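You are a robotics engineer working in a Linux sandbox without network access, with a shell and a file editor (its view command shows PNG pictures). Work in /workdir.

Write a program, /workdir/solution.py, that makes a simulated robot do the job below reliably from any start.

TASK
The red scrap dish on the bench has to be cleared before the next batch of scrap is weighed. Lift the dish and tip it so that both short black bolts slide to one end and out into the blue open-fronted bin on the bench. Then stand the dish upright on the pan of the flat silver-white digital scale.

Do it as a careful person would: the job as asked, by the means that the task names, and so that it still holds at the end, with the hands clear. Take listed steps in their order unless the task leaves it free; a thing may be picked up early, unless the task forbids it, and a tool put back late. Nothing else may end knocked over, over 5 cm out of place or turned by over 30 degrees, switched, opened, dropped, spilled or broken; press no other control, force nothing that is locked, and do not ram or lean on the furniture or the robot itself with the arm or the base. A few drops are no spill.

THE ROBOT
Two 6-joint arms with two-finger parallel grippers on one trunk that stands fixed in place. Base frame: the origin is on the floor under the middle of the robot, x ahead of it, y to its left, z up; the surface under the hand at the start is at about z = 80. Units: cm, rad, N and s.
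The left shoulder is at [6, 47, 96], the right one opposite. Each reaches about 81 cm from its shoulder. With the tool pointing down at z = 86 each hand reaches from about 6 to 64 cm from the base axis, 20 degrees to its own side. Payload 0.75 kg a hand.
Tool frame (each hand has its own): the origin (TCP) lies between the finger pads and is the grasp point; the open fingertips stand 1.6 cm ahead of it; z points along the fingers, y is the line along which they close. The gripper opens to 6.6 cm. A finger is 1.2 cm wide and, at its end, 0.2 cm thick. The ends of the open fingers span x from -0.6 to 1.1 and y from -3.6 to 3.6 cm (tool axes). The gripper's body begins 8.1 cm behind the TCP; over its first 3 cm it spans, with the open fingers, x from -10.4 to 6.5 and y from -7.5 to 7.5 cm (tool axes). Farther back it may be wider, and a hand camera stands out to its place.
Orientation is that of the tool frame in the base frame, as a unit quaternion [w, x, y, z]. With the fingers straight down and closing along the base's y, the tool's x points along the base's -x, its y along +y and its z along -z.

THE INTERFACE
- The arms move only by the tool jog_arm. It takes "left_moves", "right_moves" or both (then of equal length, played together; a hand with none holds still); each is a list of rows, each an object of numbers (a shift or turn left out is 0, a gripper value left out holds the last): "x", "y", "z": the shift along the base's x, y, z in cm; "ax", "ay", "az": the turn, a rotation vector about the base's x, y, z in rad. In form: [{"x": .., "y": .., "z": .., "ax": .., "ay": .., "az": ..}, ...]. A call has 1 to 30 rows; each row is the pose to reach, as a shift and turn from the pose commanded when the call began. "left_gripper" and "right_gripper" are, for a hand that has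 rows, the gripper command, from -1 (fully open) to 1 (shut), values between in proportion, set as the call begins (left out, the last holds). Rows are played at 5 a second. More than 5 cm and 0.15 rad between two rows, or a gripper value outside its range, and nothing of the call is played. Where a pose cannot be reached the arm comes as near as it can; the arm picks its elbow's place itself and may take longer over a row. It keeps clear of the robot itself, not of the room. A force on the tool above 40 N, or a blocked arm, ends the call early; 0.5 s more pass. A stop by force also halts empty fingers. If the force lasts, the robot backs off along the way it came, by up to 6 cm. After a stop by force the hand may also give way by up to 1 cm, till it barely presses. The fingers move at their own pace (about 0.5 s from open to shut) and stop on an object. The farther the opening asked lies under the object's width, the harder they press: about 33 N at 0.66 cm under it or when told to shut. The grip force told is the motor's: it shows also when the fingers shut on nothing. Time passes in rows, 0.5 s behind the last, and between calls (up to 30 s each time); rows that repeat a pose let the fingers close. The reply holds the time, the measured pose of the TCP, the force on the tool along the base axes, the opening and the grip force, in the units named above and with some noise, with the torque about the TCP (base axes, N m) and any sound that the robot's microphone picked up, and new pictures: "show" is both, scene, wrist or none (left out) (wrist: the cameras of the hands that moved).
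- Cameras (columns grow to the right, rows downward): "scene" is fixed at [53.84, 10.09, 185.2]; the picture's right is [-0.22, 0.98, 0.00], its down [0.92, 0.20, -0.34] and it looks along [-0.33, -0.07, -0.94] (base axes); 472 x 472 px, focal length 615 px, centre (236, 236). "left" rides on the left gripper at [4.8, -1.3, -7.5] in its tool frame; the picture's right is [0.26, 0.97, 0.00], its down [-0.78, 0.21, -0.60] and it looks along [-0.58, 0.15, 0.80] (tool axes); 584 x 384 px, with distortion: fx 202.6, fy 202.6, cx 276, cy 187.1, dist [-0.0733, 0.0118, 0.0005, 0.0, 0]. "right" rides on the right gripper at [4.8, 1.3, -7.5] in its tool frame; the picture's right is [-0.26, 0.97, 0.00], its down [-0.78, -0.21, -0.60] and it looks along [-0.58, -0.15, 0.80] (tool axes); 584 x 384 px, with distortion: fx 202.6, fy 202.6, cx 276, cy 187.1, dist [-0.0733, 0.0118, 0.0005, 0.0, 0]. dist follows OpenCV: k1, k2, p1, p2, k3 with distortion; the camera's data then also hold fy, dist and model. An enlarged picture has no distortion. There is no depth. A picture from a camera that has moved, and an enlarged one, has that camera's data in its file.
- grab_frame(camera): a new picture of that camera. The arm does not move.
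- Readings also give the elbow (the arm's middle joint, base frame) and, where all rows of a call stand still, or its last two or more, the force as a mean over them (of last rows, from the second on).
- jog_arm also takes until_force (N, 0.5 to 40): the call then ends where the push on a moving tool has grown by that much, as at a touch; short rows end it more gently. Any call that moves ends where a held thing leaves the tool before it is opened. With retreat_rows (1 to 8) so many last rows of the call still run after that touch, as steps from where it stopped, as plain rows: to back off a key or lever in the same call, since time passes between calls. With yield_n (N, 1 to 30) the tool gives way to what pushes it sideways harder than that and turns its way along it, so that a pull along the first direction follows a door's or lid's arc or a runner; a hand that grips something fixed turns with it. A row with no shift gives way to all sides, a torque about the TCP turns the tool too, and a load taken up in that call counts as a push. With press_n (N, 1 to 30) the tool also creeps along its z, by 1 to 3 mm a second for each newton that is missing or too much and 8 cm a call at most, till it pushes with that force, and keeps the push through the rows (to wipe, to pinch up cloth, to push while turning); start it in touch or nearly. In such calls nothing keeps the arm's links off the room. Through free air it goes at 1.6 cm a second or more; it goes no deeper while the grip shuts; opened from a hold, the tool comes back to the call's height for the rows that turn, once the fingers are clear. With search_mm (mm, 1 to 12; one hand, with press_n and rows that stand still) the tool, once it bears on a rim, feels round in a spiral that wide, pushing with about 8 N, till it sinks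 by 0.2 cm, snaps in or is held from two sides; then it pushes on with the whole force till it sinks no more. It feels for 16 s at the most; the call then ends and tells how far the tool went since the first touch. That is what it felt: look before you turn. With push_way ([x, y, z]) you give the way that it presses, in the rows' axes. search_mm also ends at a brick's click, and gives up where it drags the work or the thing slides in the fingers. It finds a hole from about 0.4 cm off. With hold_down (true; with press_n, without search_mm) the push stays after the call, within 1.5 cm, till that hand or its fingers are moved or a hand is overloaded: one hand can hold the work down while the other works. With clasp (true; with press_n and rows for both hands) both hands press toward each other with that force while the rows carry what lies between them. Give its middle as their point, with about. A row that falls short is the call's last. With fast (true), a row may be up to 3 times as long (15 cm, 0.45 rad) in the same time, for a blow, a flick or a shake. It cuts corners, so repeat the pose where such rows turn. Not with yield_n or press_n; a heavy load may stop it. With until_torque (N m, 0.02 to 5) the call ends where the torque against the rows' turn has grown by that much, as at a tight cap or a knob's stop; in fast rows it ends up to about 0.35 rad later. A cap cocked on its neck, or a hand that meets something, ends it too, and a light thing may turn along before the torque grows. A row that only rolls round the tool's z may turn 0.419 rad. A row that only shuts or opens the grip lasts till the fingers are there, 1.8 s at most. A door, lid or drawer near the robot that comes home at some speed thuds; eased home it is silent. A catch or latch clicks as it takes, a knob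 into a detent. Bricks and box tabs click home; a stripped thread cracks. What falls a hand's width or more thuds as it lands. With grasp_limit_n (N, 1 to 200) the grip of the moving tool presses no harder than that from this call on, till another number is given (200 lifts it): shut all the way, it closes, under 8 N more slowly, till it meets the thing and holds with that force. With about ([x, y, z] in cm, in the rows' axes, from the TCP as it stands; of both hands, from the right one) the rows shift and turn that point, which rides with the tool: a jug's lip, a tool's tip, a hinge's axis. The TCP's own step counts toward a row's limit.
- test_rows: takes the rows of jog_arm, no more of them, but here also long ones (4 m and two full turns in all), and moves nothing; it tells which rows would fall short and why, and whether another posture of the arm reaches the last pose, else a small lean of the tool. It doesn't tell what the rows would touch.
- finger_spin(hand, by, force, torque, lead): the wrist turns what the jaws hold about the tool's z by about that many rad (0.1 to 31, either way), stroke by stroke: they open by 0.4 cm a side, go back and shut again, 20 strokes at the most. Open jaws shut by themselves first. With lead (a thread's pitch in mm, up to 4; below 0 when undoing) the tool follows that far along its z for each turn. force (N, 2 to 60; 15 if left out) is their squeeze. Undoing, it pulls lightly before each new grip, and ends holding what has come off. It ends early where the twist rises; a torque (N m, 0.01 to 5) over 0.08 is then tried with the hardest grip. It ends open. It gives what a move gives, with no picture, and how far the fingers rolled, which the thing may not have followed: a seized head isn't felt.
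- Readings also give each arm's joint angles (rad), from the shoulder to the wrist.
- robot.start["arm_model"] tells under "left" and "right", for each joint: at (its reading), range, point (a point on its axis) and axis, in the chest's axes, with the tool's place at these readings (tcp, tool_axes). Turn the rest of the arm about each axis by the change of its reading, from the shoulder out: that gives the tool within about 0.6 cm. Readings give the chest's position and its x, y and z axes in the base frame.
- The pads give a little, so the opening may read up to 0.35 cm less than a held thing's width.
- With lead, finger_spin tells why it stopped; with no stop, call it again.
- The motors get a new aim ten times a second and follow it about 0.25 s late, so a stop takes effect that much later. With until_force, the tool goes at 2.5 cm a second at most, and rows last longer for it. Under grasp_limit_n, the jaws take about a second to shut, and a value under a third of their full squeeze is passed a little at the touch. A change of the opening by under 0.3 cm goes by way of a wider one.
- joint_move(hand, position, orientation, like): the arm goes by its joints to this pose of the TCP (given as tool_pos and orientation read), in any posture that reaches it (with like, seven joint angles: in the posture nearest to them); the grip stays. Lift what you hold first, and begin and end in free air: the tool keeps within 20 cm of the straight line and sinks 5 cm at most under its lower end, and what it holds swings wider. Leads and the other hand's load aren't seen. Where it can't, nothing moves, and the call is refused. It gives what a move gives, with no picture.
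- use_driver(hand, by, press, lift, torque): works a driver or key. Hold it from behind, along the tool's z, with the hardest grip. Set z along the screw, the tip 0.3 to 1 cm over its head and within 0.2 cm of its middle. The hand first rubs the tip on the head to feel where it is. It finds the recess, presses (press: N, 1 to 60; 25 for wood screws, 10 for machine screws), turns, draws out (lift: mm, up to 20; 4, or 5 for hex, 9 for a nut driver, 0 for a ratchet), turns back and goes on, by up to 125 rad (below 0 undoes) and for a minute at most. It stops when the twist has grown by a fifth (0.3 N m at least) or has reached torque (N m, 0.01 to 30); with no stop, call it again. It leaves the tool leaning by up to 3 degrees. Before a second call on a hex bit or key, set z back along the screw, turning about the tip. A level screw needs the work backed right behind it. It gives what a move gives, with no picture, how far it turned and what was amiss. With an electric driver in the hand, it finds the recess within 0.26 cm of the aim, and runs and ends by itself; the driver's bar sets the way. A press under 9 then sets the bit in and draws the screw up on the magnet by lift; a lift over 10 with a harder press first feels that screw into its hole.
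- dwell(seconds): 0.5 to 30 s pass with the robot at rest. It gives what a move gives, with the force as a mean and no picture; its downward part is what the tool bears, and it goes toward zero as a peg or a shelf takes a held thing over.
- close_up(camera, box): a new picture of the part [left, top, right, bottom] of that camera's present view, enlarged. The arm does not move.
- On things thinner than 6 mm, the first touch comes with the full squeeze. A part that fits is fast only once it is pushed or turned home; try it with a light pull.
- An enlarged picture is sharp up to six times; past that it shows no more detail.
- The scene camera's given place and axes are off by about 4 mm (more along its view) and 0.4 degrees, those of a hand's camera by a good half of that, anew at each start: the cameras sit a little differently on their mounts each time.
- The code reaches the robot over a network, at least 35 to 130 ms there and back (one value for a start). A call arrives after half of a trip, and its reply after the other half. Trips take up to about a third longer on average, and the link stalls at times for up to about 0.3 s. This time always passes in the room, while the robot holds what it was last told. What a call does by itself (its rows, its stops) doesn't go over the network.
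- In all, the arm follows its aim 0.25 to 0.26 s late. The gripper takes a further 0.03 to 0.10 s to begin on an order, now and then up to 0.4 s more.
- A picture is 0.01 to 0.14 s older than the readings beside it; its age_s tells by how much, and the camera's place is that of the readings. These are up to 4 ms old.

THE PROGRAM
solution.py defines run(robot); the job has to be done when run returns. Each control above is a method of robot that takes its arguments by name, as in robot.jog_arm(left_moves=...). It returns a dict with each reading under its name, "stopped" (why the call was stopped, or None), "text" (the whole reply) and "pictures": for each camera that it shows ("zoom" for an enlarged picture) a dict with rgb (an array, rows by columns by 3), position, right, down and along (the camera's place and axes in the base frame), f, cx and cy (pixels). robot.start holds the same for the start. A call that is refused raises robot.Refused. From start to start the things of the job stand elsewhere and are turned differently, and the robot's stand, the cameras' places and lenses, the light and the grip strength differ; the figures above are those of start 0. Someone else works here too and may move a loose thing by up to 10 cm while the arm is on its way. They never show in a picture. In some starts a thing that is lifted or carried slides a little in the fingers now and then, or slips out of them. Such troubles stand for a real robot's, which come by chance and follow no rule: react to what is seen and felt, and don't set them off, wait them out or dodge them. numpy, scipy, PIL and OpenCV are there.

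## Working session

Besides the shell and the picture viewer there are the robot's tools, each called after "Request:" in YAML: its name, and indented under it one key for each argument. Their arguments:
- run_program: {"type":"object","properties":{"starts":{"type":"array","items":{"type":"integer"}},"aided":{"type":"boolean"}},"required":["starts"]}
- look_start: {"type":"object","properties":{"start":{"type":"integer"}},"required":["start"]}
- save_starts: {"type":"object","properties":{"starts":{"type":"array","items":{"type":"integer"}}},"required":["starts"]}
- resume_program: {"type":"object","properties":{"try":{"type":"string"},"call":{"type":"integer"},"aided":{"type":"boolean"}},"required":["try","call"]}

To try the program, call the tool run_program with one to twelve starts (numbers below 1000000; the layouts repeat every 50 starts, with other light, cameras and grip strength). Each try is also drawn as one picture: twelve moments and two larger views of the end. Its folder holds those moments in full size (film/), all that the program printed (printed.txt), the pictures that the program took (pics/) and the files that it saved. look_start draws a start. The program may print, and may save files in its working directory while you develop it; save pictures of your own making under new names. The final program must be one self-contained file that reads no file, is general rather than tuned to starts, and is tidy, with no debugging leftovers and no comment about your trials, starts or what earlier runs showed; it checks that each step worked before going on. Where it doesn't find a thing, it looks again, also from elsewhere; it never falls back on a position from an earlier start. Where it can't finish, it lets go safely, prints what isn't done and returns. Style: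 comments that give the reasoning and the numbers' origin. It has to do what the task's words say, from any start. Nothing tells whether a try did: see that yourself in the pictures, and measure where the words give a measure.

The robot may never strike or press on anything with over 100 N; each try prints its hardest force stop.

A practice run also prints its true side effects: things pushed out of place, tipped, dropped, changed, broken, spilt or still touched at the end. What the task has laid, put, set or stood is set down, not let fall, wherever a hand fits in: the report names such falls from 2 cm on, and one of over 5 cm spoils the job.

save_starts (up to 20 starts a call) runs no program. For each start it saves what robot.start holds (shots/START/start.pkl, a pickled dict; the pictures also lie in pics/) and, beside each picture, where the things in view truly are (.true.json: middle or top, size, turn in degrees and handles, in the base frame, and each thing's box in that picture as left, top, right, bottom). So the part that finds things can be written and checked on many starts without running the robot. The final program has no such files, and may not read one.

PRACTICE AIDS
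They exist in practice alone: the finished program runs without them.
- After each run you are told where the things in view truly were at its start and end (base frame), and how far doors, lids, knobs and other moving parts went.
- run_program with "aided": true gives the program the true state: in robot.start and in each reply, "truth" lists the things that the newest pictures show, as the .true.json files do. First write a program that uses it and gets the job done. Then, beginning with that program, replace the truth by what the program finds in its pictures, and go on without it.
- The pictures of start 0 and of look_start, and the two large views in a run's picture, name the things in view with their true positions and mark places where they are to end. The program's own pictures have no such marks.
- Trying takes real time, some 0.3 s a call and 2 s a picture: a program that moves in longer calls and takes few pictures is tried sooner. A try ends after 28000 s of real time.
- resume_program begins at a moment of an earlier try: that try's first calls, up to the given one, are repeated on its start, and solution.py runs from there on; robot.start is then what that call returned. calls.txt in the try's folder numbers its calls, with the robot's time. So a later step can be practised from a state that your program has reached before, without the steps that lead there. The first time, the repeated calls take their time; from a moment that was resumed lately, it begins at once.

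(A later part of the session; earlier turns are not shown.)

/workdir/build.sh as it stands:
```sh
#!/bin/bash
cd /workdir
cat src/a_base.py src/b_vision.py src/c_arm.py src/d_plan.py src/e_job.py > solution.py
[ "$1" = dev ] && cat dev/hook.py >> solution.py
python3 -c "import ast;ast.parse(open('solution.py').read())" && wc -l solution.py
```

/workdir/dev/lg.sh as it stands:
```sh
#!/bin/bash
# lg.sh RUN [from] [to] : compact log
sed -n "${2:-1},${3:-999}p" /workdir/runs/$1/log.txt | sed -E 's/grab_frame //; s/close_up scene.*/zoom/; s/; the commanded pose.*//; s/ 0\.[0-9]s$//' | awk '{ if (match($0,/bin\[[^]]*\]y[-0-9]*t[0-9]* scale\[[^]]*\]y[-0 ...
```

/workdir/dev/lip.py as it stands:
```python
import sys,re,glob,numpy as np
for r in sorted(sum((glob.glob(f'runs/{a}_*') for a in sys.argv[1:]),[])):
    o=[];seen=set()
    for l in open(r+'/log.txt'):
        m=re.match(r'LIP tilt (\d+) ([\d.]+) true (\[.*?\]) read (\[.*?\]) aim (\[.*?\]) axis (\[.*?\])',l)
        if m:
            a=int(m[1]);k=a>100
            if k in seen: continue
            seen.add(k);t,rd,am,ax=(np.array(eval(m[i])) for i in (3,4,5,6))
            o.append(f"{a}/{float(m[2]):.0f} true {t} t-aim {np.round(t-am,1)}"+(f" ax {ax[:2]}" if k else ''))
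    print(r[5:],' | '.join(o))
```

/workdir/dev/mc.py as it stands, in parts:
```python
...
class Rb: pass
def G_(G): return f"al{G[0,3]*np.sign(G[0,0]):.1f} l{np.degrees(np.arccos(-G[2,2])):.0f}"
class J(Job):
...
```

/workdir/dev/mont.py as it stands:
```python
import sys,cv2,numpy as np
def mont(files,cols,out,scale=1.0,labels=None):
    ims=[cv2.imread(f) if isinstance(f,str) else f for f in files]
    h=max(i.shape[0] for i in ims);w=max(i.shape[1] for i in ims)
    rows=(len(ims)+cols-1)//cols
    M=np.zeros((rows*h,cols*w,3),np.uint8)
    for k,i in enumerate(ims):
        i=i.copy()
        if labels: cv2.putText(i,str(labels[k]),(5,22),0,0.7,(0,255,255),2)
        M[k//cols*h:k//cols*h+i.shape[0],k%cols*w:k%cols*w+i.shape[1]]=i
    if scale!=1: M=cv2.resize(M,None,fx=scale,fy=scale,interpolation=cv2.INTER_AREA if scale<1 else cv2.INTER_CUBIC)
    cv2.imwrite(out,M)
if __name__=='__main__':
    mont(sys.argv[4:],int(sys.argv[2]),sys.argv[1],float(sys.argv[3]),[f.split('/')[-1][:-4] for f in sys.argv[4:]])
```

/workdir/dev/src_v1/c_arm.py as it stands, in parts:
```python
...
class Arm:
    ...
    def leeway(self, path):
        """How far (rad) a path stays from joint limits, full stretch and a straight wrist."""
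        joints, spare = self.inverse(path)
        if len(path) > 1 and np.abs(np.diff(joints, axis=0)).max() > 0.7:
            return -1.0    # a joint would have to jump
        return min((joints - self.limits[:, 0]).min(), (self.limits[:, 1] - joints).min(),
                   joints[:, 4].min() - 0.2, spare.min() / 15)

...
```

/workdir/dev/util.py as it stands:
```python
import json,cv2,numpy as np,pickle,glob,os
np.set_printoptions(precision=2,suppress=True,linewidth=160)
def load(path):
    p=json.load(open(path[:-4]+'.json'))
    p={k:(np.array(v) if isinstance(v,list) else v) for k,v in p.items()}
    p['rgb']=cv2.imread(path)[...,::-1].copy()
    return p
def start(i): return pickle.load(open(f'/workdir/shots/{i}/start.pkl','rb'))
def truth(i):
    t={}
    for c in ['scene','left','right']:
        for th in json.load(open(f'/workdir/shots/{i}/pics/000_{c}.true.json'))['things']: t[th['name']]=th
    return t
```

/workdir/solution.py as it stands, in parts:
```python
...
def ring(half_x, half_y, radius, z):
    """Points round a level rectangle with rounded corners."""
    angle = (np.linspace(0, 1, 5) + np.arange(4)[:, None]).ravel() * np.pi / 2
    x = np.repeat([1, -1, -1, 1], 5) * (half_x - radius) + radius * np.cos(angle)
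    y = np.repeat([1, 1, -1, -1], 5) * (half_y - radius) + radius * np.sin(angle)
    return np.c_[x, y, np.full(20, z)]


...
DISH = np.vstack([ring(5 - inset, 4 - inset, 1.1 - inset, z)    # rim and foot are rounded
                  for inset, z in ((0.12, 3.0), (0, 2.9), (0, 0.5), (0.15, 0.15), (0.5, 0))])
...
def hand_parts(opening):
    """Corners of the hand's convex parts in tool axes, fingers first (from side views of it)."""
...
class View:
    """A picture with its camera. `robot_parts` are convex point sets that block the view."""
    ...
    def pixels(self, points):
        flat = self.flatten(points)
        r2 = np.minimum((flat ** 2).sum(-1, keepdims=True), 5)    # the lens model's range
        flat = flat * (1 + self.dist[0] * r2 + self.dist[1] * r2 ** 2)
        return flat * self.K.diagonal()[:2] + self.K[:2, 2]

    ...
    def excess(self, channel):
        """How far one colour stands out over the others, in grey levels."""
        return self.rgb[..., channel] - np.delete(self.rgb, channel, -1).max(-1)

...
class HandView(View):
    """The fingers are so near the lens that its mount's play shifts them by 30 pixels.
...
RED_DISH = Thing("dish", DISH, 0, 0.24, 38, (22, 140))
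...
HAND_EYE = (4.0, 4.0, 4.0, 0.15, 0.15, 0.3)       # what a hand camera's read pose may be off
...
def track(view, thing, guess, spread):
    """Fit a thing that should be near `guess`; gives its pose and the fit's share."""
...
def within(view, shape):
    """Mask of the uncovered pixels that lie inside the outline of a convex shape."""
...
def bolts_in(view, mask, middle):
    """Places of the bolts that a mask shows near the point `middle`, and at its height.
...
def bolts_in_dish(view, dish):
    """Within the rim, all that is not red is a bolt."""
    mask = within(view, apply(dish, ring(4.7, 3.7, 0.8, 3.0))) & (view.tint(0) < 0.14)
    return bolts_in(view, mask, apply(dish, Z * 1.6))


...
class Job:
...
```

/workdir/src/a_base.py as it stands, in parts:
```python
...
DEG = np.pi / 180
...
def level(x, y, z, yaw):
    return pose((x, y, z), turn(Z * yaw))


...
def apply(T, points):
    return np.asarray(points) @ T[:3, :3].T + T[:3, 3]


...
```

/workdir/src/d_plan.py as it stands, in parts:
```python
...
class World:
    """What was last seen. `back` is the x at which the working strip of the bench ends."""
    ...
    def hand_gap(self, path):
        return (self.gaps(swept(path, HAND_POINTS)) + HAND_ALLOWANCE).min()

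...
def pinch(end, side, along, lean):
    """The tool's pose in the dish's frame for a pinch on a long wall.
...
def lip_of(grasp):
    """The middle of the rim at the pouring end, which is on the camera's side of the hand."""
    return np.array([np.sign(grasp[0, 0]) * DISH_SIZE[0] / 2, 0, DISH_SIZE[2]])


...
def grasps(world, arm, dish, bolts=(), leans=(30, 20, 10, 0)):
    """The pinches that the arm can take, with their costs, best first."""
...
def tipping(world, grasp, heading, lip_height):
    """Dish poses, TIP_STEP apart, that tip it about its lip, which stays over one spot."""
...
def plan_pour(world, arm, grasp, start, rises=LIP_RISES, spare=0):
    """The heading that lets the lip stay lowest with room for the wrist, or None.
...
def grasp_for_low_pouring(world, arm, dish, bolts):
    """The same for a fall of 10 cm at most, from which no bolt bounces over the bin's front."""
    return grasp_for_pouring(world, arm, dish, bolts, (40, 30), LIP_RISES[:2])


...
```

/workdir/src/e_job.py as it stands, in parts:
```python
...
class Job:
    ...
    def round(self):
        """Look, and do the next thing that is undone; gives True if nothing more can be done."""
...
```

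```bash
cd /workdir && python3 dev/lip.py 014 | tail -30; grep -h "= take" runs/014_*/log.txt | awk '{print $7}' | tr -d '-' | sort | uniq -c; for d in runs/014_*; do echo $d $(grep -c "^> take" $d/log.txt) $(grep -c "^> tip" $d/log.txt) $(grep " t " $d/log.txt | tail -1 | awk '{print $5}'); done
```

```text
014_start53 
014_start57 70/69 true [-0.7  2.1 11.3] t-aim [0.5 0.4 0.4] | 125/122 true [-1.6 -0.   8.3] t-aim [ 0.3 -0.5 -0.8] ax [ 0.35 -0.94]
014_start59 70/69 true [-0.5  1.  11.7] t-aim [-0.5 -0.1  0.8] | 125/123 true [1.5 1.5 9. ] t-aim [-0.4 -0.3 -0.1] ax [0.11 0.99]
014_start62 70/68 true [-0.3  0.5 10.9] t-aim [ 0.  -0.2  0. ] | 125/124 true [-0.1 -1.5  9. ] t-aim [ 0.7 -0.8 -0.1] ax [ 1.   -0.06]
014_start64 70/69 true [-0.1 -1.1 11.1] t-aim [-0.1 -0.5  0.2] | 125/125 true [-0.3 -0.1  9.9] t-aim [ 0.  -0.4  0.8] ax [ 1.   -0.09]
014_start67 70/73 true [-1.6  0.5 17. ] t-aim [-0.8  0.5  1.4] | 125/127 true [ 0.1  1.4 15.7] t-aim [-0.1  2.1  1.9] ax [ 0.72 -0.69]
014_start68 70/66 true [ 0.3  1.4 13.8] t-aim [ 0.9  0.  -1.8] | 125/123 true [-0.3  3.6 12.8] t-aim [ 1.4  1.4 -1. ] ax [0.97 0.22]
014_start69 69/71 true [-0.3  0.6 10.6] t-aim [ 0.   0.  -0.3] | 125/126 true [-0.1  0.8 10.7] t-aim [1.2 0.5 1.6] ax [ 0.91 -0.42]
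      1 10
      1 20
     16 30
runs/014_start53 2 0 82.8
runs/014_start57 4 1 137.7
runs/014_start59 2 1 115.4
runs/014_start62 3 2 151.2
runs/014_start64 2 1 104.1
runs/014_start67 2 1 134.0
runs/014_start68 2 1 124.6
runs/014_start69 3 1 155.3
```

```bash
cd /workdir && W=170 dev/lg.sh 014_start67 | sed -n 1,62p | grep -v "^ *[0-9]* \(left\|right\|zoom\)" ; cat dev/mc.py
```

```text
> round
 1 l 7 t 2.0 [17.1,23.83,112.39] F [6.1,-9.9,9.2] q [0.0,1.78,1.12] w 6.59 0.0  
 2 r 6 t 3.9 [17.03,-23.91,112.11] F [6.1,11.2,10.1] q [-0.0,1.77,1.13] w 6.62 0.1  
 3 scene dish[35.0,0.0,81.5]y-90t0 bin[38.8,23.1,83.7]y173t0 scale[36.0,-22.0,80.9]y-90t0 b[[35.0,1.5,81.6],[35.0,-1.5,81.6]]
 = find_standing dish [35.2,0.5,80.0]y90t0 1.00
 = bolts_in_dish [[35.0,2.0,81.6],[35.0,-1.0,81.6]]
 = find_standing bin [39.0,23.8,80.0]y173t0 1.00
 = search [36.0,-21.5,80.0]y-90t0 0.96 3.9s
 = find_scale [36.0,-21.5,80.0]y-90t0 3.9s
> take left
 5 l 14 t 37.7 [30.82,-0.38,90.68] F [-9.8,13.4,0.6] q [0.38,0.76,2.33] w 2.43 0.1  
 = track dish [35.1,0.1,80.4]y92t3 1.00
 7 l 2 t 39.0 [31.69,-1.53,88.61] F [1.6,-4.1,5.9] q [0.55,0.64,2.2] w 2.43 0.1  
 = track dish [35.5,0.4,80.4]y92t5 1.00
 9 l 2 t 40.3 [31.91,-0.94,86.54] F [2.1,-4.3,5.8] q [0.62,0.61,2.13] w 2.43 0.0  
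 = track dish [35.7,0.5,80.5]y92t4 1.00
 11 l 5 t 42.2 [31.92,-0.84,83.35] F [0.3,-1.4,5.7] q [0.7,0.55,2.04] w 2.43 0.0  
 = track dish [35.9,0.8,80.5]y93t3 1.00
 13 l 5 t 44.3 [31.95,-0.89,83.36] F [1.9,-3.7,7.1] q [0.71,0.55,2.02] w 0.21 22.4  
 14 l 5 t 45.9 [31.42,-0.16,84.87] F [-1.4,2.1,-10.5] q [0.62,0.62,2.14] w 0.22 22.7  
 = track dish [34.9,1.6,81.8]y93t3 1.00
 = measure_hold [-1.5,3.7,2.9] lean -32 roll 1 twist -0
 = take [-1.5,3.8,2.6] lean -30 roll -0 twist 0
 16 scene dish[34.3,0.9,82.8]y-90t4 
 = track bin [39.0,23.7,80.0]y173t0 0.98
 = bin_moved False
 17 l 18 t 51.1 [39.52,28.11,99.5] F [-17.9,3.7,-6.1] q [0.45,1.68,0.97] w 0.22 23.0  
> tip left
 = track dish [43.1,26.3,96.6]y41t1 1.00
 = measure_hold [-1.5,3.6,3.0] lean -32 roll 1 twist -0
 19 scene dish[42.9,26.6,97.2]y-141t7 
 = track bin [39.1,24.0,80.0]y173t0 1.00
 = bin_moved False
 = track dish [42.9,26.9,96.6]y40t1 0.99
 = true_offset [-0.2,0.6,-0.0] seen in bin [-0.1,0.1,19.5]
 21 l 16 t 55.6 [38.14,26.76,99.25] F [5.0,-4.2,2.9] q [-0.68,1.32,1.8] w 0.22 23.1  
LIP tilt 70 73 true [-1.6,0.5,17.0] read [-0.7,-0.1,16.0] aim [-0.8,0.0,15.6] axis [0.72,-0.69,-0.0] bolts [[-5.9,0.1,20.1],[-5.0,0.3,17.8]]
 = track dish [43.0,26.0,99.7]y38t70 0.98
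 = measure_hold [-1.5,3.7,2.9] lean -33 roll 1 twist -1
 23 scene dish[42.7,24.4,101.2]y-140t73 
 = track bin [39.0,23.9,80.0]y173t0 1.00
 = bin_moved False
 = track dish [43.7,26.0,100.5]y42t73 1.00
 = true_offset [0.9,-0.0,0.6] seen in bin [-1.5,0.5,16.6]
 25 l 10 t 59.2 [36.33,25.85,98.01] F [3.5,-2.4,4.5] q [-0.98,1.42,2.14] w 0.22 23.2  
LIP tilt 90 92 true [-0.7,1.4,16.0] read [0.2,0.2,14.6] aim [-0.0,0.3,13.8] axis [0.72,-0.69,-0.01] bolts [[-4.1,2.1,20.1],[-3.8,1.7,17.7]]
 26 scene dish[40.5,22.6,101.0]y-13t92  b[[42.6,20.5,100.1],[42.4,20.9,97.7]]
 = track bin [39.0,23.8,80.0]y173t0 1.00
 = bin_moved False
 = track dish [41.6,24.0,101.2]y167t92 1.00
 = true_offset [1.0,-1.0,1.5] seen in bin [-0.8,1.7,16.1]
"""offline coverage of the planner: python3 dev/mc.py seed n"""
import sys,time;sys.path.insert(0,'dev')
from util import *
exec(''.join(open(f'src/{n}.py').read() for n in ('a_base','b_vision','c_arm','d_plan','e_job')))
class Rb: pass
def G_(G): return f"al{G[0,3]*np.sign(G[0,0]):.1f} l{np.degrees(np.arccos(-G[2,2])):.0f}"
class J(Job):
    def take(s,arm,grasp):
        arm.grasp=grasp; s.cur=raised(s.world.dish,2); s.o+=f" take {arm.side[0]} {G_(grasp)}"
    def stand(s,arm,spots,suits=None):
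        p=plan_set_down(s.world,arm,arm.grasp,s.cur,spots(s.world),suits)
        if p is None: raise Setback('NO SPOT')
        b=s.bolts_at(p[0]); s.world.dish=p[0]@level(*s.rng.normal(0,.4,2),0,s.rng.normal(0,.04)); s.bolts=list(b); s.o+=f" stand {p[0][:2,3]} {np.degrees(yaw_of(p[0])):.0f}"
def one(seed):
    rng=np.random.default_rng(seed)
    rb=Rb();rb.start=start(seed%20);j=J(rb);j.rng=rng
    dx,dy=rng.choice([35,40]),rng.choice([-5,0,5])
    scale=level(dx+1,dy-22,80,-90*DEG)
    while True:
        B=level(rng.uniform(max(29,dx-6),dx+8),rng.uniform(15,35),80,rng.uniform(-np.pi,np.pi))
        d=level(dx,dy,80,90*DEG)
        if ground_gap(apply(d,DISH_POINTS),B,BIN_SIZE).min()>2.5: break
    w=j.world=World(d,B,scale,dx+12)
    def moved(d):
        while True:
            a=rng.uniform(0,7); m=level(*(d[:2,3]+rng.uniform(4,10)*np.array([np.cos(a),np.sin(a)])),80,yaw_of(d)+rng.uniform(-.5,.5))
            p=apply(m,DISH_POINTS)
            if min(ground_gap(p,B,BIN_SIZE).min(),ground_gap(p,scale,SCALE_SIZE).min())>0.7 and p[:,0].min()>dx-11.5: return m
    if rng.random()<.4: w.dish=d=moved(d)
    j.bolts=list(apply(d,[[1.5,0,1.6],[-1.5,0,1.6]]))
    t0=time.time(); j.o=f"{seed} bin {B[:2,3].round()} {np.degrees(yaw_of(B)):.0f} dish {d[:2,3].round()}"
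    try:
        for k in range(4):
            arm=j.take_for(B,*([grasp_for_low_pouring]*(j.shifts<2)+[grasp_for_pouring]))
            if arm: break
        G=arm.grasp=pose(rng.normal(0,.2,3))@arm.grasp@pose(0,turn(rng.normal(0,.03,3)))
        p=plan_pour(w,arm,G,j.cur)
        if p is None: raise Setback('NO POUR')
        j.o+=f" LIP {apply(p.tipping[25],lip_of(G))[2]-80:.1f}"; j.cur=p.tipping[0]; j.bolts=[]
        j.stand(arm,bench_spots,lambda spot:j.choose(grasp_for_weighing,spot,scale))
        if rng.random()<.7: w.dish=moved(w.dish); j.o+=f" moved {w.dish[:2,3].round()}"
        for k in range(4):
            arm=j.take_for(scale,grasp_for_weighing)
            if arm: break
        else: raise Setback('LOOP')
    except Setback as e: j.o+=f" !!! {e}"
    return (j.o+f" t {time.time()-t0:.0f}").replace('. ',' ').replace('.]',']').replace('  ',' ')
if __name__=='__main__':
    from multiprocessing import Pool
    with Pool(os.cpu_count()) as P:
        for o in P.imap(one,range(int(sys.argv[1]),int(sys.argv[1])+int(sys.argv[2]))): print(o,flush=True)
```

```bash
cd /workdir && cat > dev/t23.py <<'EOF'
import sys; sys.path[:0]=['/workdir','/workdir/dev']
from mc import *
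rb=Rb();rb.start=start(17);j=J(rb);j.rng=np.random.default_rng(0); j.o=''
B=level(39.0,23.8,80,173*DEG); d=level(35.2,0.5,80,90*DEG); sc=level(36,-21.5,80,-90*DEG)
w=j.world=World(d,B,sc,47); j.bolts=[np.array([35.0,2.0,81.6]),np.array([35.0,-1.0,81.6])]
arm=j.arms[0]
t=time.time(); g=grasp_for_low_pouring(w,arm,d,j.bolts); print('low',g is not None,time.time()-t)
for c,g in grasps(w,arm,d,j.bolts,(40,30,20,10,0)):
    p=plan_pour(w,arm,g,d,spare=1)
    print('%.2f'%c,g[:3,3],G_(g),None if p is None else apply(p.tipping[25],lip_of(g))[2]-80)
print()
for end,side,along,lean in product((1,-1),(1,-1),(-1.5,0,1.5),(30,40)):
    g=pinch(end,side,along,lean*DEG); r=[]
    for h in np.arange(0,360,10):
        dishes=tipping(w,g,h*DEG,80+7.5+1.3+1); path=[T@g for T in dishes[:26]]
        l=arm.leeway(path); gp=w.hand_gap(path[::-5])
        if l>0.06 and gp>1.3: r.append((h,round(l,2),round(gp,1)))
    if end==1: print(end,side,along,lean,r)
EOF
OMP_NUM_THREADS=1 python3 dev/t23.py
```

```text
low False 0.16829848289489746
-0.15 [-1.5   3.85  2.6 ] al1.5 l30 13.799999999999997
-0.10 [-0.    3.85  2.6 ] al0.0 l20 13.799999999999997
-0.10 [-0.   -3.85  2.6 ] al0.0 l20 15.799999999999997
-0.05 [1.5  3.85 2.6 ] al-1.5 l10 13.799999999999997
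-0.05 [ 1.5  -3.85  2.6 ] al-1.5 l10 15.799999999999997
0.35 [-1.5   3.85  2.6 ] al1.5 l20 15.799999999999997
0.35 [-1.5  -3.85  2.6 ] al1.5 l20 15.799999999999997
0.40 [-0.    3.85  2.6 ] al0.0 l10 15.799999999999997
0.40 [-0.   -3.85  2.6 ] al0.0 l10 15.799999999999997
0.44 [0.   3.85 2.6 ] al0.0 l10 15.799999999999997
0.45 [-1.5   3.85  2.6 ] al-1.5 l0 None
0.45 [1.5  3.85 2.6 ] al-1.5 l0 15.799999999999997
0.47 [ 1.5  -3.85  2.6 ] al-1.5 l0 None
0.85 [1.5  3.85 2.6 ] al1.5 l10 None
0.85 [-1.5   3.85  2.6 ] al1.5 l10 None
0.85 [-1.5  -3.85  2.6 ] al1.5 l10 None
0.90 [0.   3.85 2.6 ] al0.0 l0 None
0.90 [-0.    3.85  2.6 ] al0.0 l0 None
1.08 [ 0.   -3.85  2.6 ] al0.0 l0 None
1.08 [-0.   -3.85  2.6 ] al0.0 l0 None
1.35 [1.5  3.85 2.6 ] al1.5 l0 None
1.35 [-1.5   3.85  2.6 ] al1.5 l0 None
1.37 [ 1.5  -3.85  2.6 ] al1.5 l0 None

1 1 -1.5 30 [(np.int64(240), np.float64(0.12), np.float64(1.6))]
1 1 -1.5 40 [(np.int64(50), np.float64(0.27), np.float64(1.9)), (np.int64(60), np.float64(0.4), np.float64(2.0)), (np.int64(70), np.float64(0.46), np.float64(2.1)), (np.int64(80), np.float64(0.33), np.float64(2.1)), (np.int64(90), np.float64(0.21), np.float64(1.9)), (np.int64(100), np.float64(0.08), np.float64(1.9)), (np.int64(250), np.float64(0.07), np.float64(2.8))]
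1 1 0 30 [(np.int64(240), np.float64(0.14), np.float64(1.5))]
1 1 0 40 [(np.int64(240), np.float64(0.23), np.float64(1.4)), (np.int64(250), np.float64(0.09), np.float64(3.0))]
1 1 1.5 30 []
1 1 1.5 40 [(np.int64(240), np.float64(0.26), np.float64(1.8)), (np.int64(250), np.float64(0.12), np.float64(2.1))]
1 -1 -1.5 30 [(np.int64(220), np.float64(0.36), np.float64(1.4))]
1 -1 -1.5 40 [(np.int64(70), np.float64(0.32), np.float64(1.9)), (np.int64(80), np.float64(0.18), np.float64(2.0)), (np.int64(230), np.float64(0.35), np.float64(2.4)), (np.int64(240), np.float64(0.22), np.float64(2.7)), (np.int64(250), np.float64(0.08), np.float64(3.4))]
1 -1 0 30 []
1 -1 0 40 [(np.int64(220), np.float64(0.5), np.float64(1.6)), (np.int64(250), np.float64(0.11), np.float64(2.0))]
1 -1 1.5 30 []
1 -1 1.5 40 []
```

```bash
cd /workdir && ./build.sh dev && cat >> solution.py <<'EOF'
_scene = Job.scene
_blank = [1]
def _scene2(self):
    v = _scene(self)
    if _blank:
        _blank.pop(); v.rgb[:] = 100
    return v
Job.scene = _scene2
EOF
```

```text
1389 solution.py
```

Request:
run_program:
  starts: [50,53,58]
  aided: true

```text
start 50: the program ran to its end; ended at 221 s after 175 calls; force stops 0; side effects: none; picture: runs/015_start50/film.png
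truly, at the start (base frame, cm): scrap dish middle [35.0, 5.0, 81.5], turned -90.0 degrees; reject bin middle [33.1, 24.4, 83.7], turned -103.0 degrees; short reject bolt middle [35.0, 6.5, 81.6], turned -90.0 degrees; short reject bolt middle [35.0, 3.5, 81.6], turned -90.0 degrees; digital scale pan top [37.8, -17.0, 81.8], turned -90.0 degrees; digital scale middle [36.0, -17.0, 80.9], turned -90.0 degrees; digital scale tare button middle [27.4, -22.5, 81.9], slid to -0.0 (shut 0.0, open 0.2); flange bolt middle [54.5, 11.5, 82.6], turned -44.0 degrees; left nest clamp middle [60.5, -6.9, 88.2], turned to 0.0 degrees (shut 0.0, open 100.0); flange bolt middle [54.5, 16.0, 82.6], turned -67.0 degrees; flange bolt middle [54.5, 20.5, 82.6], turned -90.0 degrees; alignment pin middle [54.5, 0.0, 82.7], turned -70.0 degrees; alignment pin middle [54.5, 3.5, 82.7], turned -90.0 degrees; flange bolt middle [58.0, 11.5, 82.6], turned 25.0 degrees; flange bolt middle [58.0, 16.0, 82.6], turned 2.0 degrees; flange bolt middle [58.0, 20.5, 82.6], turned -21.0 degrees
truly, at the end (base frame, cm): scrap dish middle [37.8, -16.9, 83.3], turned -82.0 degrees; reject bin middle [33.1, 24.5, 83.7], turned -103.0 degrees; short reject bolt middle [37.1, 23.5, 81.2], turned -28.0 degrees; short reject bolt middle [40.4, 25.8, 81.2], turned -28.0 degrees; digital scale pan top [37.8, -17.0, 81.8], turned -90.0 degrees; digital scale tare button middle [27.4, -22.5, 81.9], slid to -0.0 (shut 0.0, open 0.2); digital scale middle [36.0, -17.0, 80.9], turned -90.0 degrees
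truly, parts that move: digital scale tare button slides from 0 (shut) to 2 (open) mm: -0 at the start, -0 to -0 on the way, -0 at the end; left nest clamp turns from 0 (shut) to 100 (open) degrees: 0 at the start, 0 to 0 on the way, 0 at the end; test bolt turns from 0 (shut) to 790 (open) degrees: 0 at the start, 0 to 0 on the way, 0 at the end; right bench drawer slides from 0 (shut) to 330 (open) mm: 0 at the start, 0 to 0 on the way, 0 at the end
Done: both bolts are in the bin and the dish stands on the scale.

start 53: the program ran to its end; ended at 189 s after 135 calls; force stops 0; side effects: none; picture: runs/015_start53/film.png
truly, at the start (base frame, cm): scrap dish middle [35.0, 0.0, 81.5], turned -90.0 degrees; reject bin middle [38.8, 20.0, 83.7], turned 61.0 degrees; short reject bolt middle [35.0, 1.5, 81.6], turned -90.0 degrees; short reject bolt middle [35.0, -1.5, 81.6], turned -90.0 degrees; digital scale pan top [37.8, -22.0, 81.8], turned -90.0 degrees; digital scale middle [36.0, -22.0, 80.9], turned -90.0 degrees; digital scale tare button middle [27.4, -27.5, 81.9], slid to -0.0 (shut 0.0, open 0.2); left nest clamp middle [60.5, -11.9, 88.2], turned to 0.0 degrees (shut 0.0, open 100.0); flange bolt middle [54.5, 11.0, 82.6], turned -67.0 degrees; flange bolt middle [54.5, 6.5, 82.6], turned -44.0 degrees; flange bolt middle [54.5, 15.5, 82.6], turned -90.0 degrees; alignment pin middle [54.5, -5.0, 82.7], turned -70.0 degrees; alignment pin middle [54.5, -1.5, 82.7], turned -90.0 degrees; flange bolt middle [58.0, 11.0, 82.6], turned 2.0 degrees; flange bolt middle [58.0, 6.5, 82.6], turned 25.0 degrees; flange bolt middle [58.0, 15.5, 82.6], turned -21.0 degrees
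truly, at the end (base frame, cm): scrap dish middle [37.6, -21.9, 83.3], turned -90.0 degrees; reject bin middle [38.8, 20.1, 83.7], turned 61.0 degrees; short reject bolt middle [32.8, 19.4, 81.4], turned 37.0 degrees; short reject bolt middle [35.8, 21.1, 81.4], turned -107.0 degrees; digital scale pan top [37.8, -22.0, 81.8], turned -90.0 degrees; digital scale tare button middle [27.4, -27.5, 81.9], slid to -0.0 (shut 0.0, open 0.2); digital scale middle [36.0, -22.0, 80.9], turned -90.0 degrees
truly, parts that move: digital scale tare button slides from 0 (shut) to 2 (open) mm: -0 at the start, -0 to -0 on the way, -0 at the end; left nest clamp turns from 0 (shut) to 100 (open) degrees: 0 at the start, 0 to 0 on the way, 0 at the end; test bolt turns from 0 (shut) to 790 (open) degrees: 0 at the start, 0 to 0 on the way, 0 at the end; right bench drawer slides from 0 (shut) to 330 (open) mm: 0 at the start, 0 to 0 on the way, 0 at the end; right nest clamp turns from 0 (shut) to 100 (open) degrees: 0 at the start, 0 to 0 on the way, 0 at the end
Setback: the dish is not in the fingers.
Done: both bolts are in the bin and the dish stands on the scale.

start 58: the program ran to its end; ended at 146 s after 103 calls; force stops 0; side effects: none; picture: runs/015_start58/film.png
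truly, at the start (base frame, cm): scrap dish middle [35.0, 0.0, 81.5], turned -90.0 degrees; reject bin middle [34.8, 31.4, 83.7], turned 124.0 degrees; short reject bolt middle [35.0, 1.5, 81.6], turned -90.0 degrees; short reject bolt middle [35.0, -1.5, 81.6], turned -90.0 degrees; digital scale pan top [37.8, -22.0, 81.8], turned -90.0 degrees; digital scale middle [36.0, -22.0, 80.9], turned -90.0 degrees; digital scale tare button middle [27.4, -27.5, 81.9], slid to -0.0 (shut 0.0, open 0.2); left nest clamp middle [60.5, -11.9, 88.2], turned to 0.0 degrees (shut 0.0, open 100.0); alignment pin middle [54.5, -5.0, 82.7], turned -70.0 degrees; alignment pin middle [54.5, -1.5, 82.7], turned -90.0 degrees; flange bolt middle [54.5, 11.0, 82.6], turned -67.0 degrees; flange bolt middle [54.5, 15.5, 82.6], turned -90.0 degrees; flange bolt middle [54.5, 6.5, 82.6], turned -44.0 degrees; flange bolt middle [58.0, 11.0, 82.6], turned 2.0 degrees; flange bolt middle [58.0, 15.5, 82.6], turned -21.0 degrees; direction switch middle [61.4, 39.0, 107.5], slid to 0.0 (shut 0.0, open 1.2)
truly, at the end (base frame, cm): scrap dish middle [37.7, -21.7, 83.3], turned -85.0 degrees; reject bin middle [34.8, 31.4, 83.7], turned 124.0 degrees; short reject bolt middle [32.3, 25.1, 81.2], turned -63.0 degrees; short reject bolt middle [37.0, 36.0, 81.7], turned 47.0 degrees; digital scale pan top [37.8, -22.0, 81.8], turned -90.0 degrees; digital scale tare button middle [27.4, -27.5, 81.9], slid to -0.0 (shut 0.0, open 0.2); digital scale middle [36.0, -22.0, 80.9], turned -90.0 degrees
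truly, parts that move: digital scale tare button slides from 0 (shut) to 2 (open) mm: -0 at the start, -0 to -0 on the way, -0 at the end; left nest clamp turns from 0 (shut) to 100 (open) degrees: 0 at the start, 0 to 0 on the way, 0 at the end; direction switch slides from 0 (shut) to 12 (open) mm: 0 at the start, 0 to 0 on the way, 0 at the end; test bolt turns from 0 (shut) to 790 (open) degrees: 0 at the start, 0 to 0 on the way, 0 at the end; right bench drawer slides from 0 (shut) to 330 (open) mm: 0 at the start, 0 to 0 on the way, 0 at the end; right nest clamp turns from 0 (shut) to 100 (open) degrees: 0 at the start, 0 to 0 on the way, 0 at the end; left bench drawer slides from 0 (shut) to 330 (open) mm: 0 at the start, 0 to 0 on the way, 0 at the end
Done: both bolts are in the bin and the dish stands on the scale.
```

```bash
cd /workdir; for r in 50 53 58; do echo == $r; W=130 dev/lg.sh 015_start$r | awk '/^> take/{exit} {print}' | grep -v zoom | cut -c1-110; done;  W=170 dev/lg.sh 015_start53 | grep -B9 -A12 '!!!'
```

```text
== 50
> round
 1 l 6 t 1.8 [17.16,23.99,112.22] F [6.1,-9.4,8.8] q [0.0,1.77,1.12] w 6.6 0.1  
 2 r 7 t 3.9 [17.29,-23.88,112.36] F [5.8,10.0,8.9] q [0.0,1.78,1.11] w 6.6 0.1  
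 3 scene dish[35.0,5.0,81.5]y-90t0 bin[33.1,24.4,83.7]y-103t0 scale[36.0,-17.0,80.9]y-90t0 b[[35.0,6.5,81.6],[
 = find_standing dish None 0.00
 = find_standing bin None 0.00
 = search None 0.00 1.0s
 = find_scale None 1.0s
 4 l 10 t 8.0 [36.12,7.64,101.09] F [-15.0,16.4,-6.8] q [0.16,1.63,1.55] w 6.6 0.1  
 5 left dish[35.0,5.0,81.5]y-90t0 
 = find_standing dish [35.7,4.1,79.8]y88t2 1.00
 6 close_up left dish[35.0,5.0,81.5]y-90t0 
 = bolts_in_dish [[35.6,2.5,81.4],[35.7,5.5,81.4]]
 = find_standing bin [34.3,23.6,79.1]y-105t1 1.00 1.1s
 = search [31.4,24.1,80.0]y-104t0 0.13 7.1s
 = find_scale None 7.1s
 7 l 10 t 19.6 [17.15,23.83,112.24] F [6.9,-11.0,7.6] q [0.0,1.77,1.13] w 6.6 0.0  
 8 l 8 t 21.9 [36.81,25.4,101.32] F [-13.9,7.5,-4.4] q [0.1,1.6,0.55] w 6.6 0.0  
 9 left dish[35.0,5.0,81.5]y-90t0 
 = search None 0.00 8.0s
 = find_scale None 8.0s
 10 l 8 t 32.6 [17.23,23.92,112.07] F [6.6,-10.2,7.1] q [-0.0,1.76,1.12] w 6.6 0.1  
 11 r 10 t 35.2 [36.39,-7.75,101.32] F [-14.4,-17.1,-6.9] q [0.16,1.63,1.55] w 6.6 0.0  
 12 right dish[35.0,5.0,81.5]y-90t0 
 = search [33.1,-16.7,80.0]y-97t0 0.84 6.9s
 = find_scale [33.1,-16.7,80.0]y-97t0 6.9s
 13 r 10 t 45.0 [17.4,-23.75,112.24] F [6.1,10.5,6.8] q [0.0,1.77,1.12] w 6.6 0.2  
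== 53
> round
 1 l 6 t 1.8 [17.37,24.03,112.42] F [7.3,-11.0,10.2] q [0.0,1.78,1.11] w 6.59 0.0  
 2 r 6 t 3.6 [17.18,-23.76,112.16] F [6.3,10.5,8.4] q [-0.0,1.77,1.13] w 6.6 0.2  
 3 scene dish[35.0,0.0,81.5]y-90t0 bin[38.8,20.0,83.7]y61t0 scale[36.0,-22.0,80.9]y-90t0 b[[35.0,1.5,81.6],[35
 = find_standing dish None 0.00
 = find_standing bin None 0.00
 = search None 0.00 2.7s
 = find_scale None 2.8s
 4 l 10 t 9.1 [36.06,7.46,101.16] F [-15.6,17.3,-7.7] q [0.16,1.63,1.56] w 6.59 0.1  
 5 left dish[35.0,0.0,81.5]y-90t0 
 = find_standing dish [34.5,-0.5,80.8]y93t3 1.00
 6 close_up left dish[35.0,0.0,81.5]y-90t0 
 = bolts_in_dish [[34.6,-2.1,82.4],[34.4,0.9,82.4]]
 = find_standing bin [37.2,19.7,79.8]y64t4 1.00
 = search None 0.00 7.6s
 = find_scale None 7.6s
 7 l 10 t 21.1 [17.25,23.74,112.26] F [5.3,-11.4,7.2] q [0.0,1.76,1.13] w 6.59 0.1  
 8 l 8 t 23.4 [36.88,25.34,101.28] F [-13.3,8.4,-4.7] q [0.1,1.6,0.56] w 6.59 0.0  
 9 left dish[35.0,0.0,81.5]y-90t0 
 = search None 0.00 7.7s
 = find_scale None 7.7s
 10 l 8 t 33.3 [17.2,23.78,112.17] F [6.8,-11.8,7.7] q [0.0,1.76,1.12] w 6.59 0.1  
 11 r 10 t 35.9 [36.22,-7.56,101.09] F [-13.4,-15.4,-5.7] q [0.16,1.63,1.55] w 6.6 0.1  
 12 right dish[35.0,0.0,81.5]y-90t0 
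 = search None 0.00 7.1s
 = find_scale None 7.1s
 13 r 10 t 45.7 [17.09,-23.54,111.93] F [6.2,11.6,6.8] q [-0.0,1.76,1.14] w 6.6 0.0  
 14 r 8 t 47.9 [36.77,-25.4,101.23] F [-13.2,-7.8,-4.4] q [0.1,1.6,0.56] w 6.6 0.1  
 15 right dish[35.0,0.0,81.5]y-90t0 
 = search [36.7,-20.3,80.0]y-89t0 0.95 6.6s
 = find_scale [36.7,-20.3,80.0]y-89t0 6.7s
 16 r 8 t 56.8 [17.2,-23.44,112.05] F [5.5,9.6,7.0] q [0.0,1.76,1.13] w 6.6 0.0  
== 58
> round
 1 l 5 t 1.6 [17.04,23.86,112.06] F [6.2,-8.7,8.3] q [0.0,1.77,1.13] w 6.62 0.2  
 2 r 7 t 3.6 [17.24,-23.71,112.21] F [5.9,10.3,8.0] q [0.0,1.78,1.12] w 6.61 0.0  
 3 scene dish[35.0,0.0,81.5]y-90t0 bin[34.8,31.4,83.7]y124t0 scale[36.0,-22.0,80.9]y-90t0 b[[35.0,1.5,81.6],[3
 = find_standing dish None 0.00
 = find_standing bin None 0.00
 = search None 0.00 2.4s
 = find_scale None 2.4s
 4 l 10 t 8.8 [36.17,7.55,101.09] F [-12.9,14.1,-5.3] q [0.16,1.63,1.56] w 6.62 0.2  
 5 left dish[35.0,0.0,81.5]y-90t0 
 = find_standing dish [34.8,0.7,80.9]y90t0 1.00
 6 close_up left dish[35.0,0.0,81.5]y-90t0 
 = bolts_in_dish [[34.8,-1.0,82.5],[34.8,2.1,82.5]]
 = find_standing bin [34.7,32.4,80.6]y127t0 1.00
 = search None 0.00 6.9s
 = find_scale None 6.9s
 7 l 10 t 19.2 [17.23,23.56,112.04] F [5.7,-9.1,5.6] q [0.0,1.76,1.13] w 6.62 0.1  
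 8 l 8 t 21.4 [36.74,25.4,101.31] F [-12.5,7.5,-2.7] q [0.09,1.59,0.56] w 6.62 0.0  
 9 left dish[35.0,0.0,81.5]y-90t0 
 = search None 0.00 6.3s
 = find_scale None 6.3s
 10 l 8 t 30.0 [17.11,23.87,112.3] F [6.2,-9.5,6.0] q [0.0,1.77,1.13] w 6.62 0.0  
 11 r 10 t 32.8 [36.1,-7.47,101.43] F [-13.2,-14.4,-5.9] q [0.16,1.63,1.56] w 6.61 0.0  
 12 right dish[35.0,0.0,81.5]y-90t0 
 = search None 0.00 7.3s
 = find_scale None 7.3s
 13 r 10 t 42.7 [17.37,-23.61,112.51] F [5.2,10.2,5.5] q [0.0,1.78,1.12] w 6.61 0.0  
 14 r 8 t 44.9 [36.84,-25.42,101.24] F [-12.7,-7.8,-3.8] q [0.1,1.6,0.55] w 6.61 0.1  
 15 right dish[35.0,0.0,81.5]y-90t0 
 = search [36.4,-21.2,80.0]y-93t0 0.94 7.5s
 = find_scale [36.4,-21.2,80.0]y-93t0 7.5s
 16 r 8 t 54.7 [17.03,-24.01,112.22] F [5.4,9.8,6.1] q [0.0,1.77,1.12] w 6.61 0.1  
 21 r 2 t 65.2 [31.32,-1.01,86.52] F [1.4,-0.2,4.8] q [0.6,0.52,2.09] w 2.39 0.1  
 22 right dish[35.0,0.0,81.5]y-90t0 
 = track dish [35.3,0.6,80.7]y89t3 1.00
 23 r 5 t 66.9 [31.21,-1.03,83.06] F [3.4,2.5,5.9] q [0.7,0.45,1.98] w 2.39 0.0  
 24 right dish[35.0,0.0,81.5]y-90t0 
 = track dish [35.2,0.4,80.7]y89t2 1.00
 25 r 5 t 68.9 [31.22,-1.01,83.01] F [2.4,0.9,5.5] q [0.71,0.45,1.97] w 0.2 32.8  
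 26 r 5 t 70.5 [30.76,-1.67,84.77] F [0.4,-1.8,-9.4] q [0.58,0.53,2.12] w 0.54 0.4  
 27 right dish[34.4,-0.8,82.1]y-91t2  b[[34.5,0.6,82.3],[34.5,-2.4,82.4]]
!!! the dish is not in the fingers
> round
 28 r 5 t 72.3 [30.75,-1.62,84.95] F [-0.7,0.0,-10.2] q [0.58,0.54,2.12] w 2.37 0.0  
 29 r 6 t 74.1 [31.01,-1.23,92.85] F [0.0,0.4,-9.2] q [0.43,0.74,2.3] w 2.37 0.1  
 30 r 14 t 77.5 [17.16,-23.74,112.14] F [6.4,11.0,7.0] q [-0.0,1.76,1.14] w 2.37 0.1  
 31 scene dish[34.4,-0.9,81.5]y-90t0  b[[37.1,2.1,81.3],[33.6,1.1,81.6]]
 = find_standing dish [34.8,-0.8,80.0]y89t0 1.00
 32 zoom
 = bolts_in_dish [[34.1,1.1,81.6]]
 = find_standing bin [39.3,20.2,80.0]y61t0 1.00
 = find_scale [36.1,-22.2,80.0]y-89t0
> take left
 33 l 14 t 82.1 [30.36,-0.15,90.57] F [-10.1,14.2,1.3] q [0.38,0.74,2.32] w 2.4 0.1  
```

```bash
cd /workdir && ls runs/015_start53/pics | grep zoom.png | head; W=170 dev/lg.sh 015_start53 | grep -A75 '!!!' | grep -v "track dish\|^ *[0-9]* \(l\|r\) " | cut -c1-150 | tail -42; python3 dev/mont.py dev/m.png 3 1.0 $(ls runs/015_start53/pics/*zoom.png | sed -n 2,4p)
```

```text
007_zoom.png
040_zoom.png
060_zoom.png
065_zoom.png
075_zoom.png
080_zoom.png
084_zoom.png
095_zoom.png
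114_zoom.png
116_zoom.png
> take left
 34 left dish[34.4,-0.9,81.5]y-90t0 
 36 left dish[34.4,-0.9,81.5]y-90t0 
 38 left dish[34.4,-0.9,81.5]y-90t0 
 40 left dish[34.4,-0.9,81.5]y-90t0 
 43 left dish[33.8,0.0,82.7]y-90t4  b[[36.7,3.1,82.4],[33.1,1.9,83.0]]
 = measure_hold [0.0,4.0,2.6] lean -32 roll 1 twist -0
 = take [-0.0,3.8,2.6] lean -30 roll -0 twist 0
 44 scene dish[33.8,0.0,82.8]y-90t4 
 = track bin [39.3,20.2,80.0]y61t0 1.00
 = bin_moved False
> tip left
 47 left dish[37.3,15.3,91.3]y77t7  b[[34.4,12.7,90.5],[37.8,13.3,91.2]]
 = measure_hold [0.1,4.0,2.7] lean -29 roll 1 twist 0
 48 scene dish[37.3,15.3,91.3]y77t7  b[[34.4,12.7,90.5],[37.8,13.3,91.1]]
 = track bin [39.3,20.2,80.0]y61t0 1.00
 = bin_moved False
 49 zoom
 = true_offset [1.4,-0.2,0.7] seen in bin [-0.3,0.2,13.8]
LIP tilt 69 63 true [-1.0,1.4,8.6] read [-0.5,1.3,10.1] aim [-0.6,0.8,10.9] axis [0.31,-0.95,-0.05] bolts [[-3.3,3.3,9.4],[-1.6,-1.0,9.2]]
 51 left dish[36.7,16.7,92.7]y75t63  b[[34.3,18.7,89.4],[38.9,18.1,89.2]]
 = measure_hold [0.2,4.0,3.0] lean -26 roll 0 twist 0
 52 scene dish[36.6,16.7,92.7]y75t63  b[[34.3,18.6,89.4],[38.9,18.1,89.3]]
 = track bin [39.4,20.2,80.0]y62t0 1.00
 = bin_moved False
 53 zoom
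 = true_offset [0.7,0.1,-0.5] seen in bin [-0.5,1.1,9.5]
LIP tilt 90 87 true [-1.8,1.7,8.3] read [-0.8,1.1,9.7] aim [-1.0,0.9,9.1] axis [0.3,-0.95,-0.01] bolts [[-3.9,3.8,9.7],[-2.4,-0.6,9.5]]
 55 scene dish[36.3,17.8,93.3]y38t87  b[[33.6,18.4,89.7],[38.2,17.6,89.5]]
 = track bin [39.3,20.2,80.0]y61t0 1.00
 = bin_moved False
 57 left dish[37.3,15.7,92.8]y77t8  b[[35.4,19.5,92.8],[40.0,19.1,93.5]]
 = measure_hold [0.4,4.0,3.0] lean -26 roll 0 twist 0
 = bolts_in_dish [[34.6,19.9,93.0],[39.1,19.5,93.0]]
 58 scene dish[37.4,15.7,92.8]y77t8 
 = track bin [39.3,20.2,80.0]y61t0 1.00
 = bin_moved False
> tip left
 60 left dish[38.0,15.0,93.1]y87t2  b[[37.7,15.9,92.7],[40.0,18.8,93.4]]
 = measure_hold [0.3,4.0,2.9] lean -26 roll -0 twist 0
 61 scene dish[38.1,15.0,93.1]y87t2  b[[36.3,13.7,92.6],[40.1,18.9,93.4]]
 = track bin [39.3,20.2,80.0]y61t0 1.00
```

View /workdir/dev/m.png

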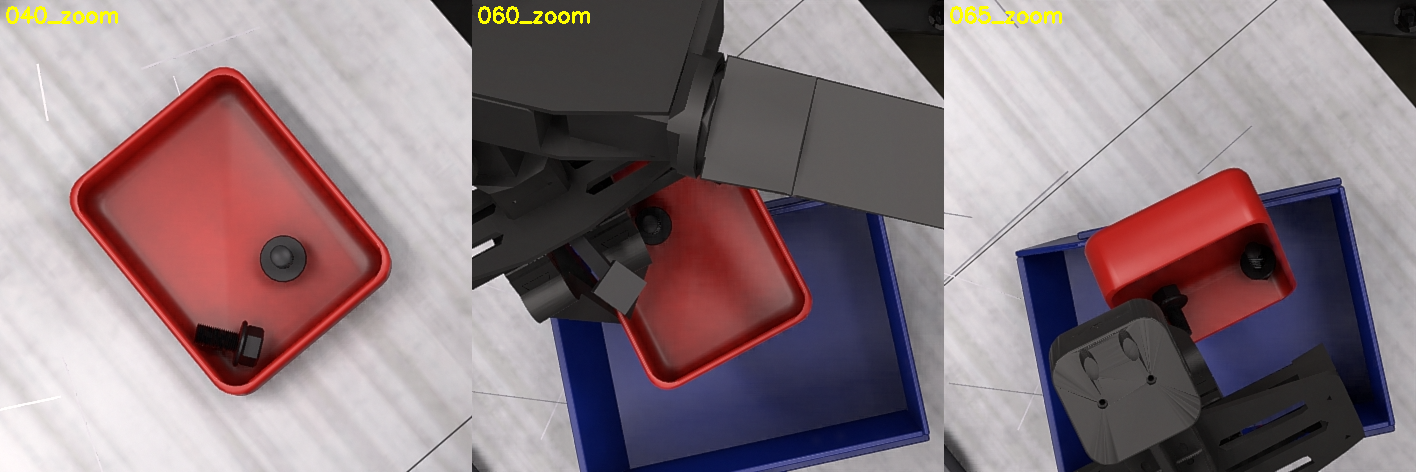

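```bash
cd /workdir && ./build.sh dev && cat > dev/t24.py <<'EOF'
import sys; sys.path[:0]=['/workdir','/workdir/dev']
from util import *
from solution import *
import re
D=[]
for run in sorted(glob.glob('/workdir/runs/01[0-9]_*')):
    pics={c:sorted(glob.glob(run+f'/pics/*_{c}.png')) for c in ('zoom','left','right')}
    for c in ('left','right'): pics[c]=pics[c][1:]
    k=dict(zoom=0,left=0,right=0); cur=None; pose_=None; J=pickle.load(open(run+'/jogs.pkl','rb')); j=0; st={}
    for l in open(run+'/log.txt').read().split('\n'):
        m=re.match(r'\s+\d+ ([lr]) \d+ t .* w ([\d.]+) ',l)
        if m and j<len(J): st[J[j]['side']]=(J[j]['tool'],float(m.group(2))); j+=1
        m=re.match(r'\s+\d+ (close_up|grab_frame) (\w+)',l)
        if m:
            c='zoom' if m.group(1)=='close_up' else m.group(2)
            if c!='scene':
                cur=(pics[c][k[c]] if k[c]<len(pics[c]) else None,m.group(2)); k[c]+=1
        m=re.match(r'\s+= (track|find_standing) dish (\[.*?\])y(-?\d+)t(\d+)',l)
        if m: pose_=level(*eval(m.group(2)),int(m.group(3))*DEG)
        if 'bolts_in_dish' in l and cur and cur[0]:
            cam=cur[1]; p=load(cur[0])
            if cam=='scene': v=View(cam,p,[]); T=pose_
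            else:
                tool,w=st[cam]; parts=[apply(tool,q) for q in hand_parts(w)][:4]
                v=HandView(cam,p,parts); T,sh=track(v,RED_DISH,pose_,HAND_EYE)
            D.append(dict(path=cur[0],cam=cam,parts=v.robot_parts,T=T,old=l.count('[')-1))
pickle.dump(D,open('/workdir/dev/dishviews.pkl','wb')); print(len(D))
EOF
OMP_NUM_THREADS=1 python3 dev/t24.py
cat > dev/t25.py <<'EOF'
import sys; sys.path[:0]=['/workdir','/workdir/dev']
from util import *
from solution import *
D=pickle.load(open('/workdir/dev/dishviews.pkl','rb'))
ims=[]
for d in D:
    v=(View if d['cam']=='scene' else HandView)(d['cam'],load(d['path']),d['parts']); T=d['T']
    inside=within(v,apply(T,ring(4.7,3.7,0.8,3.0))); red=v.excess(0); med=np.median(red[inside])
    n=[len(bolts_in(v,inside&(red<f*med),apply(T,Z*1.6))) for f in (0.15,0.2,0.25,0.3,0.35,0.4,0.5)]
    o=len(bolts_in_dish(v,T))
    if len(set(n+[o]))>1 or o==1: print(d['path'][14:],d['old'],o,n,'med %.0f'%med)
EOF
OMP_NUM_THREADS=1 python3 dev/t25.py
```

```text
1389 solution.py
163
011_start14/pics/089_zoom.png 2 2 [1, 1, 2, 2, 2, 2, 2] med 115
011_start14/pics/129_zoom.png 2 2 [1, 2, 2, 2, 2, 2, 2] med 115
011_start14/pics/168_zoom.png 1 1 [1, 1, 1, 1, 1, 1, 1] med 120
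011_start14/pics/206_zoom.png 1 1 [1, 1, 1, 1, 1, 1, 1] med 120
011_start14/pics/245_zoom.png 0 0 [1, 1, 1, 1, 1, 1, 1] med 117
011_start14/pics/280_zoom.png 1 1 [1, 1, 1, 1, 1, 1, 1] med 90
011_start14/pics/312_zoom.png 1 1 [1, 1, 1, 1, 1, 1, 1] med 115
011_start14/pics/348_zoom.png 1 1 [1, 1, 1, 1, 1, 1, 1] med 120
011_start14/pics/385_zoom.png 0 0 [1, 1, 1, 1, 1, 1, 1] med 113
011_start14/pics/420_zoom.png 1 1 [1, 1, 1, 1, 1, 1, 1] med 92
013_start53/pics/052_left.png 2 2 [1, 1, 1, 1, 1, 1, 1] med 75
013_start65/pics/037_left.png 0 0 [0, 0, 0, 0, 0, 0, 1] med 109
014_start62/pics/080_left.png 0 0 [0, 0, 0, 0, 0, 1, 2] med 108
015_start53/pics/040_zoom.png 1 1 [2, 2, 2, 2, 2, 2, 2] med 90
```

```bash
cd /workdir && cat > dev/t26.py <<'EOF'
import sys; sys.path[:0]=['/workdir','/workdir/dev']
from util import *
from solution import *
D=pickle.load(open('/workdir/dev/dishviews.pkl','rb'))
ims=[]
for d in D:
    if not any(k in d['path'] for k in sys.argv[1:]): continue
    p=load(d['path'])
    v=(View if d['cam']=='scene' else HandView)(d['cam'],p,d['parts']); T=d['T']
    inside=within(v,apply(T,ring(4.7,3.7,0.8,3.0))); red=v.excess(0); med=np.median(red[inside])
    u=v.pixels(apply(T,DISH)); a=np.maximum(u.min(0)-15,0).astype(int); b=(u.max(0)+15).astype(int)
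    im=p['rgb'][...,::-1].copy(); m=im.copy(); m[inside&(red<0.3*med)]=(0,255,0); m[~inside]//=3
    ims.append(np.vstack([cv2.resize(x[a[1]:b[1],a[0]:b[0]],(300,300)) for x in (im,m)]))
cv2.imwrite('dev/m.png',np.hstack(ims))
EOF
python3 dev/t26.py 011_start14/pics/245 011_start14/pics/385 013_start53/pics/052 014_start62/pics/080 013_start65/pics/037
```

```text
(no output)
```

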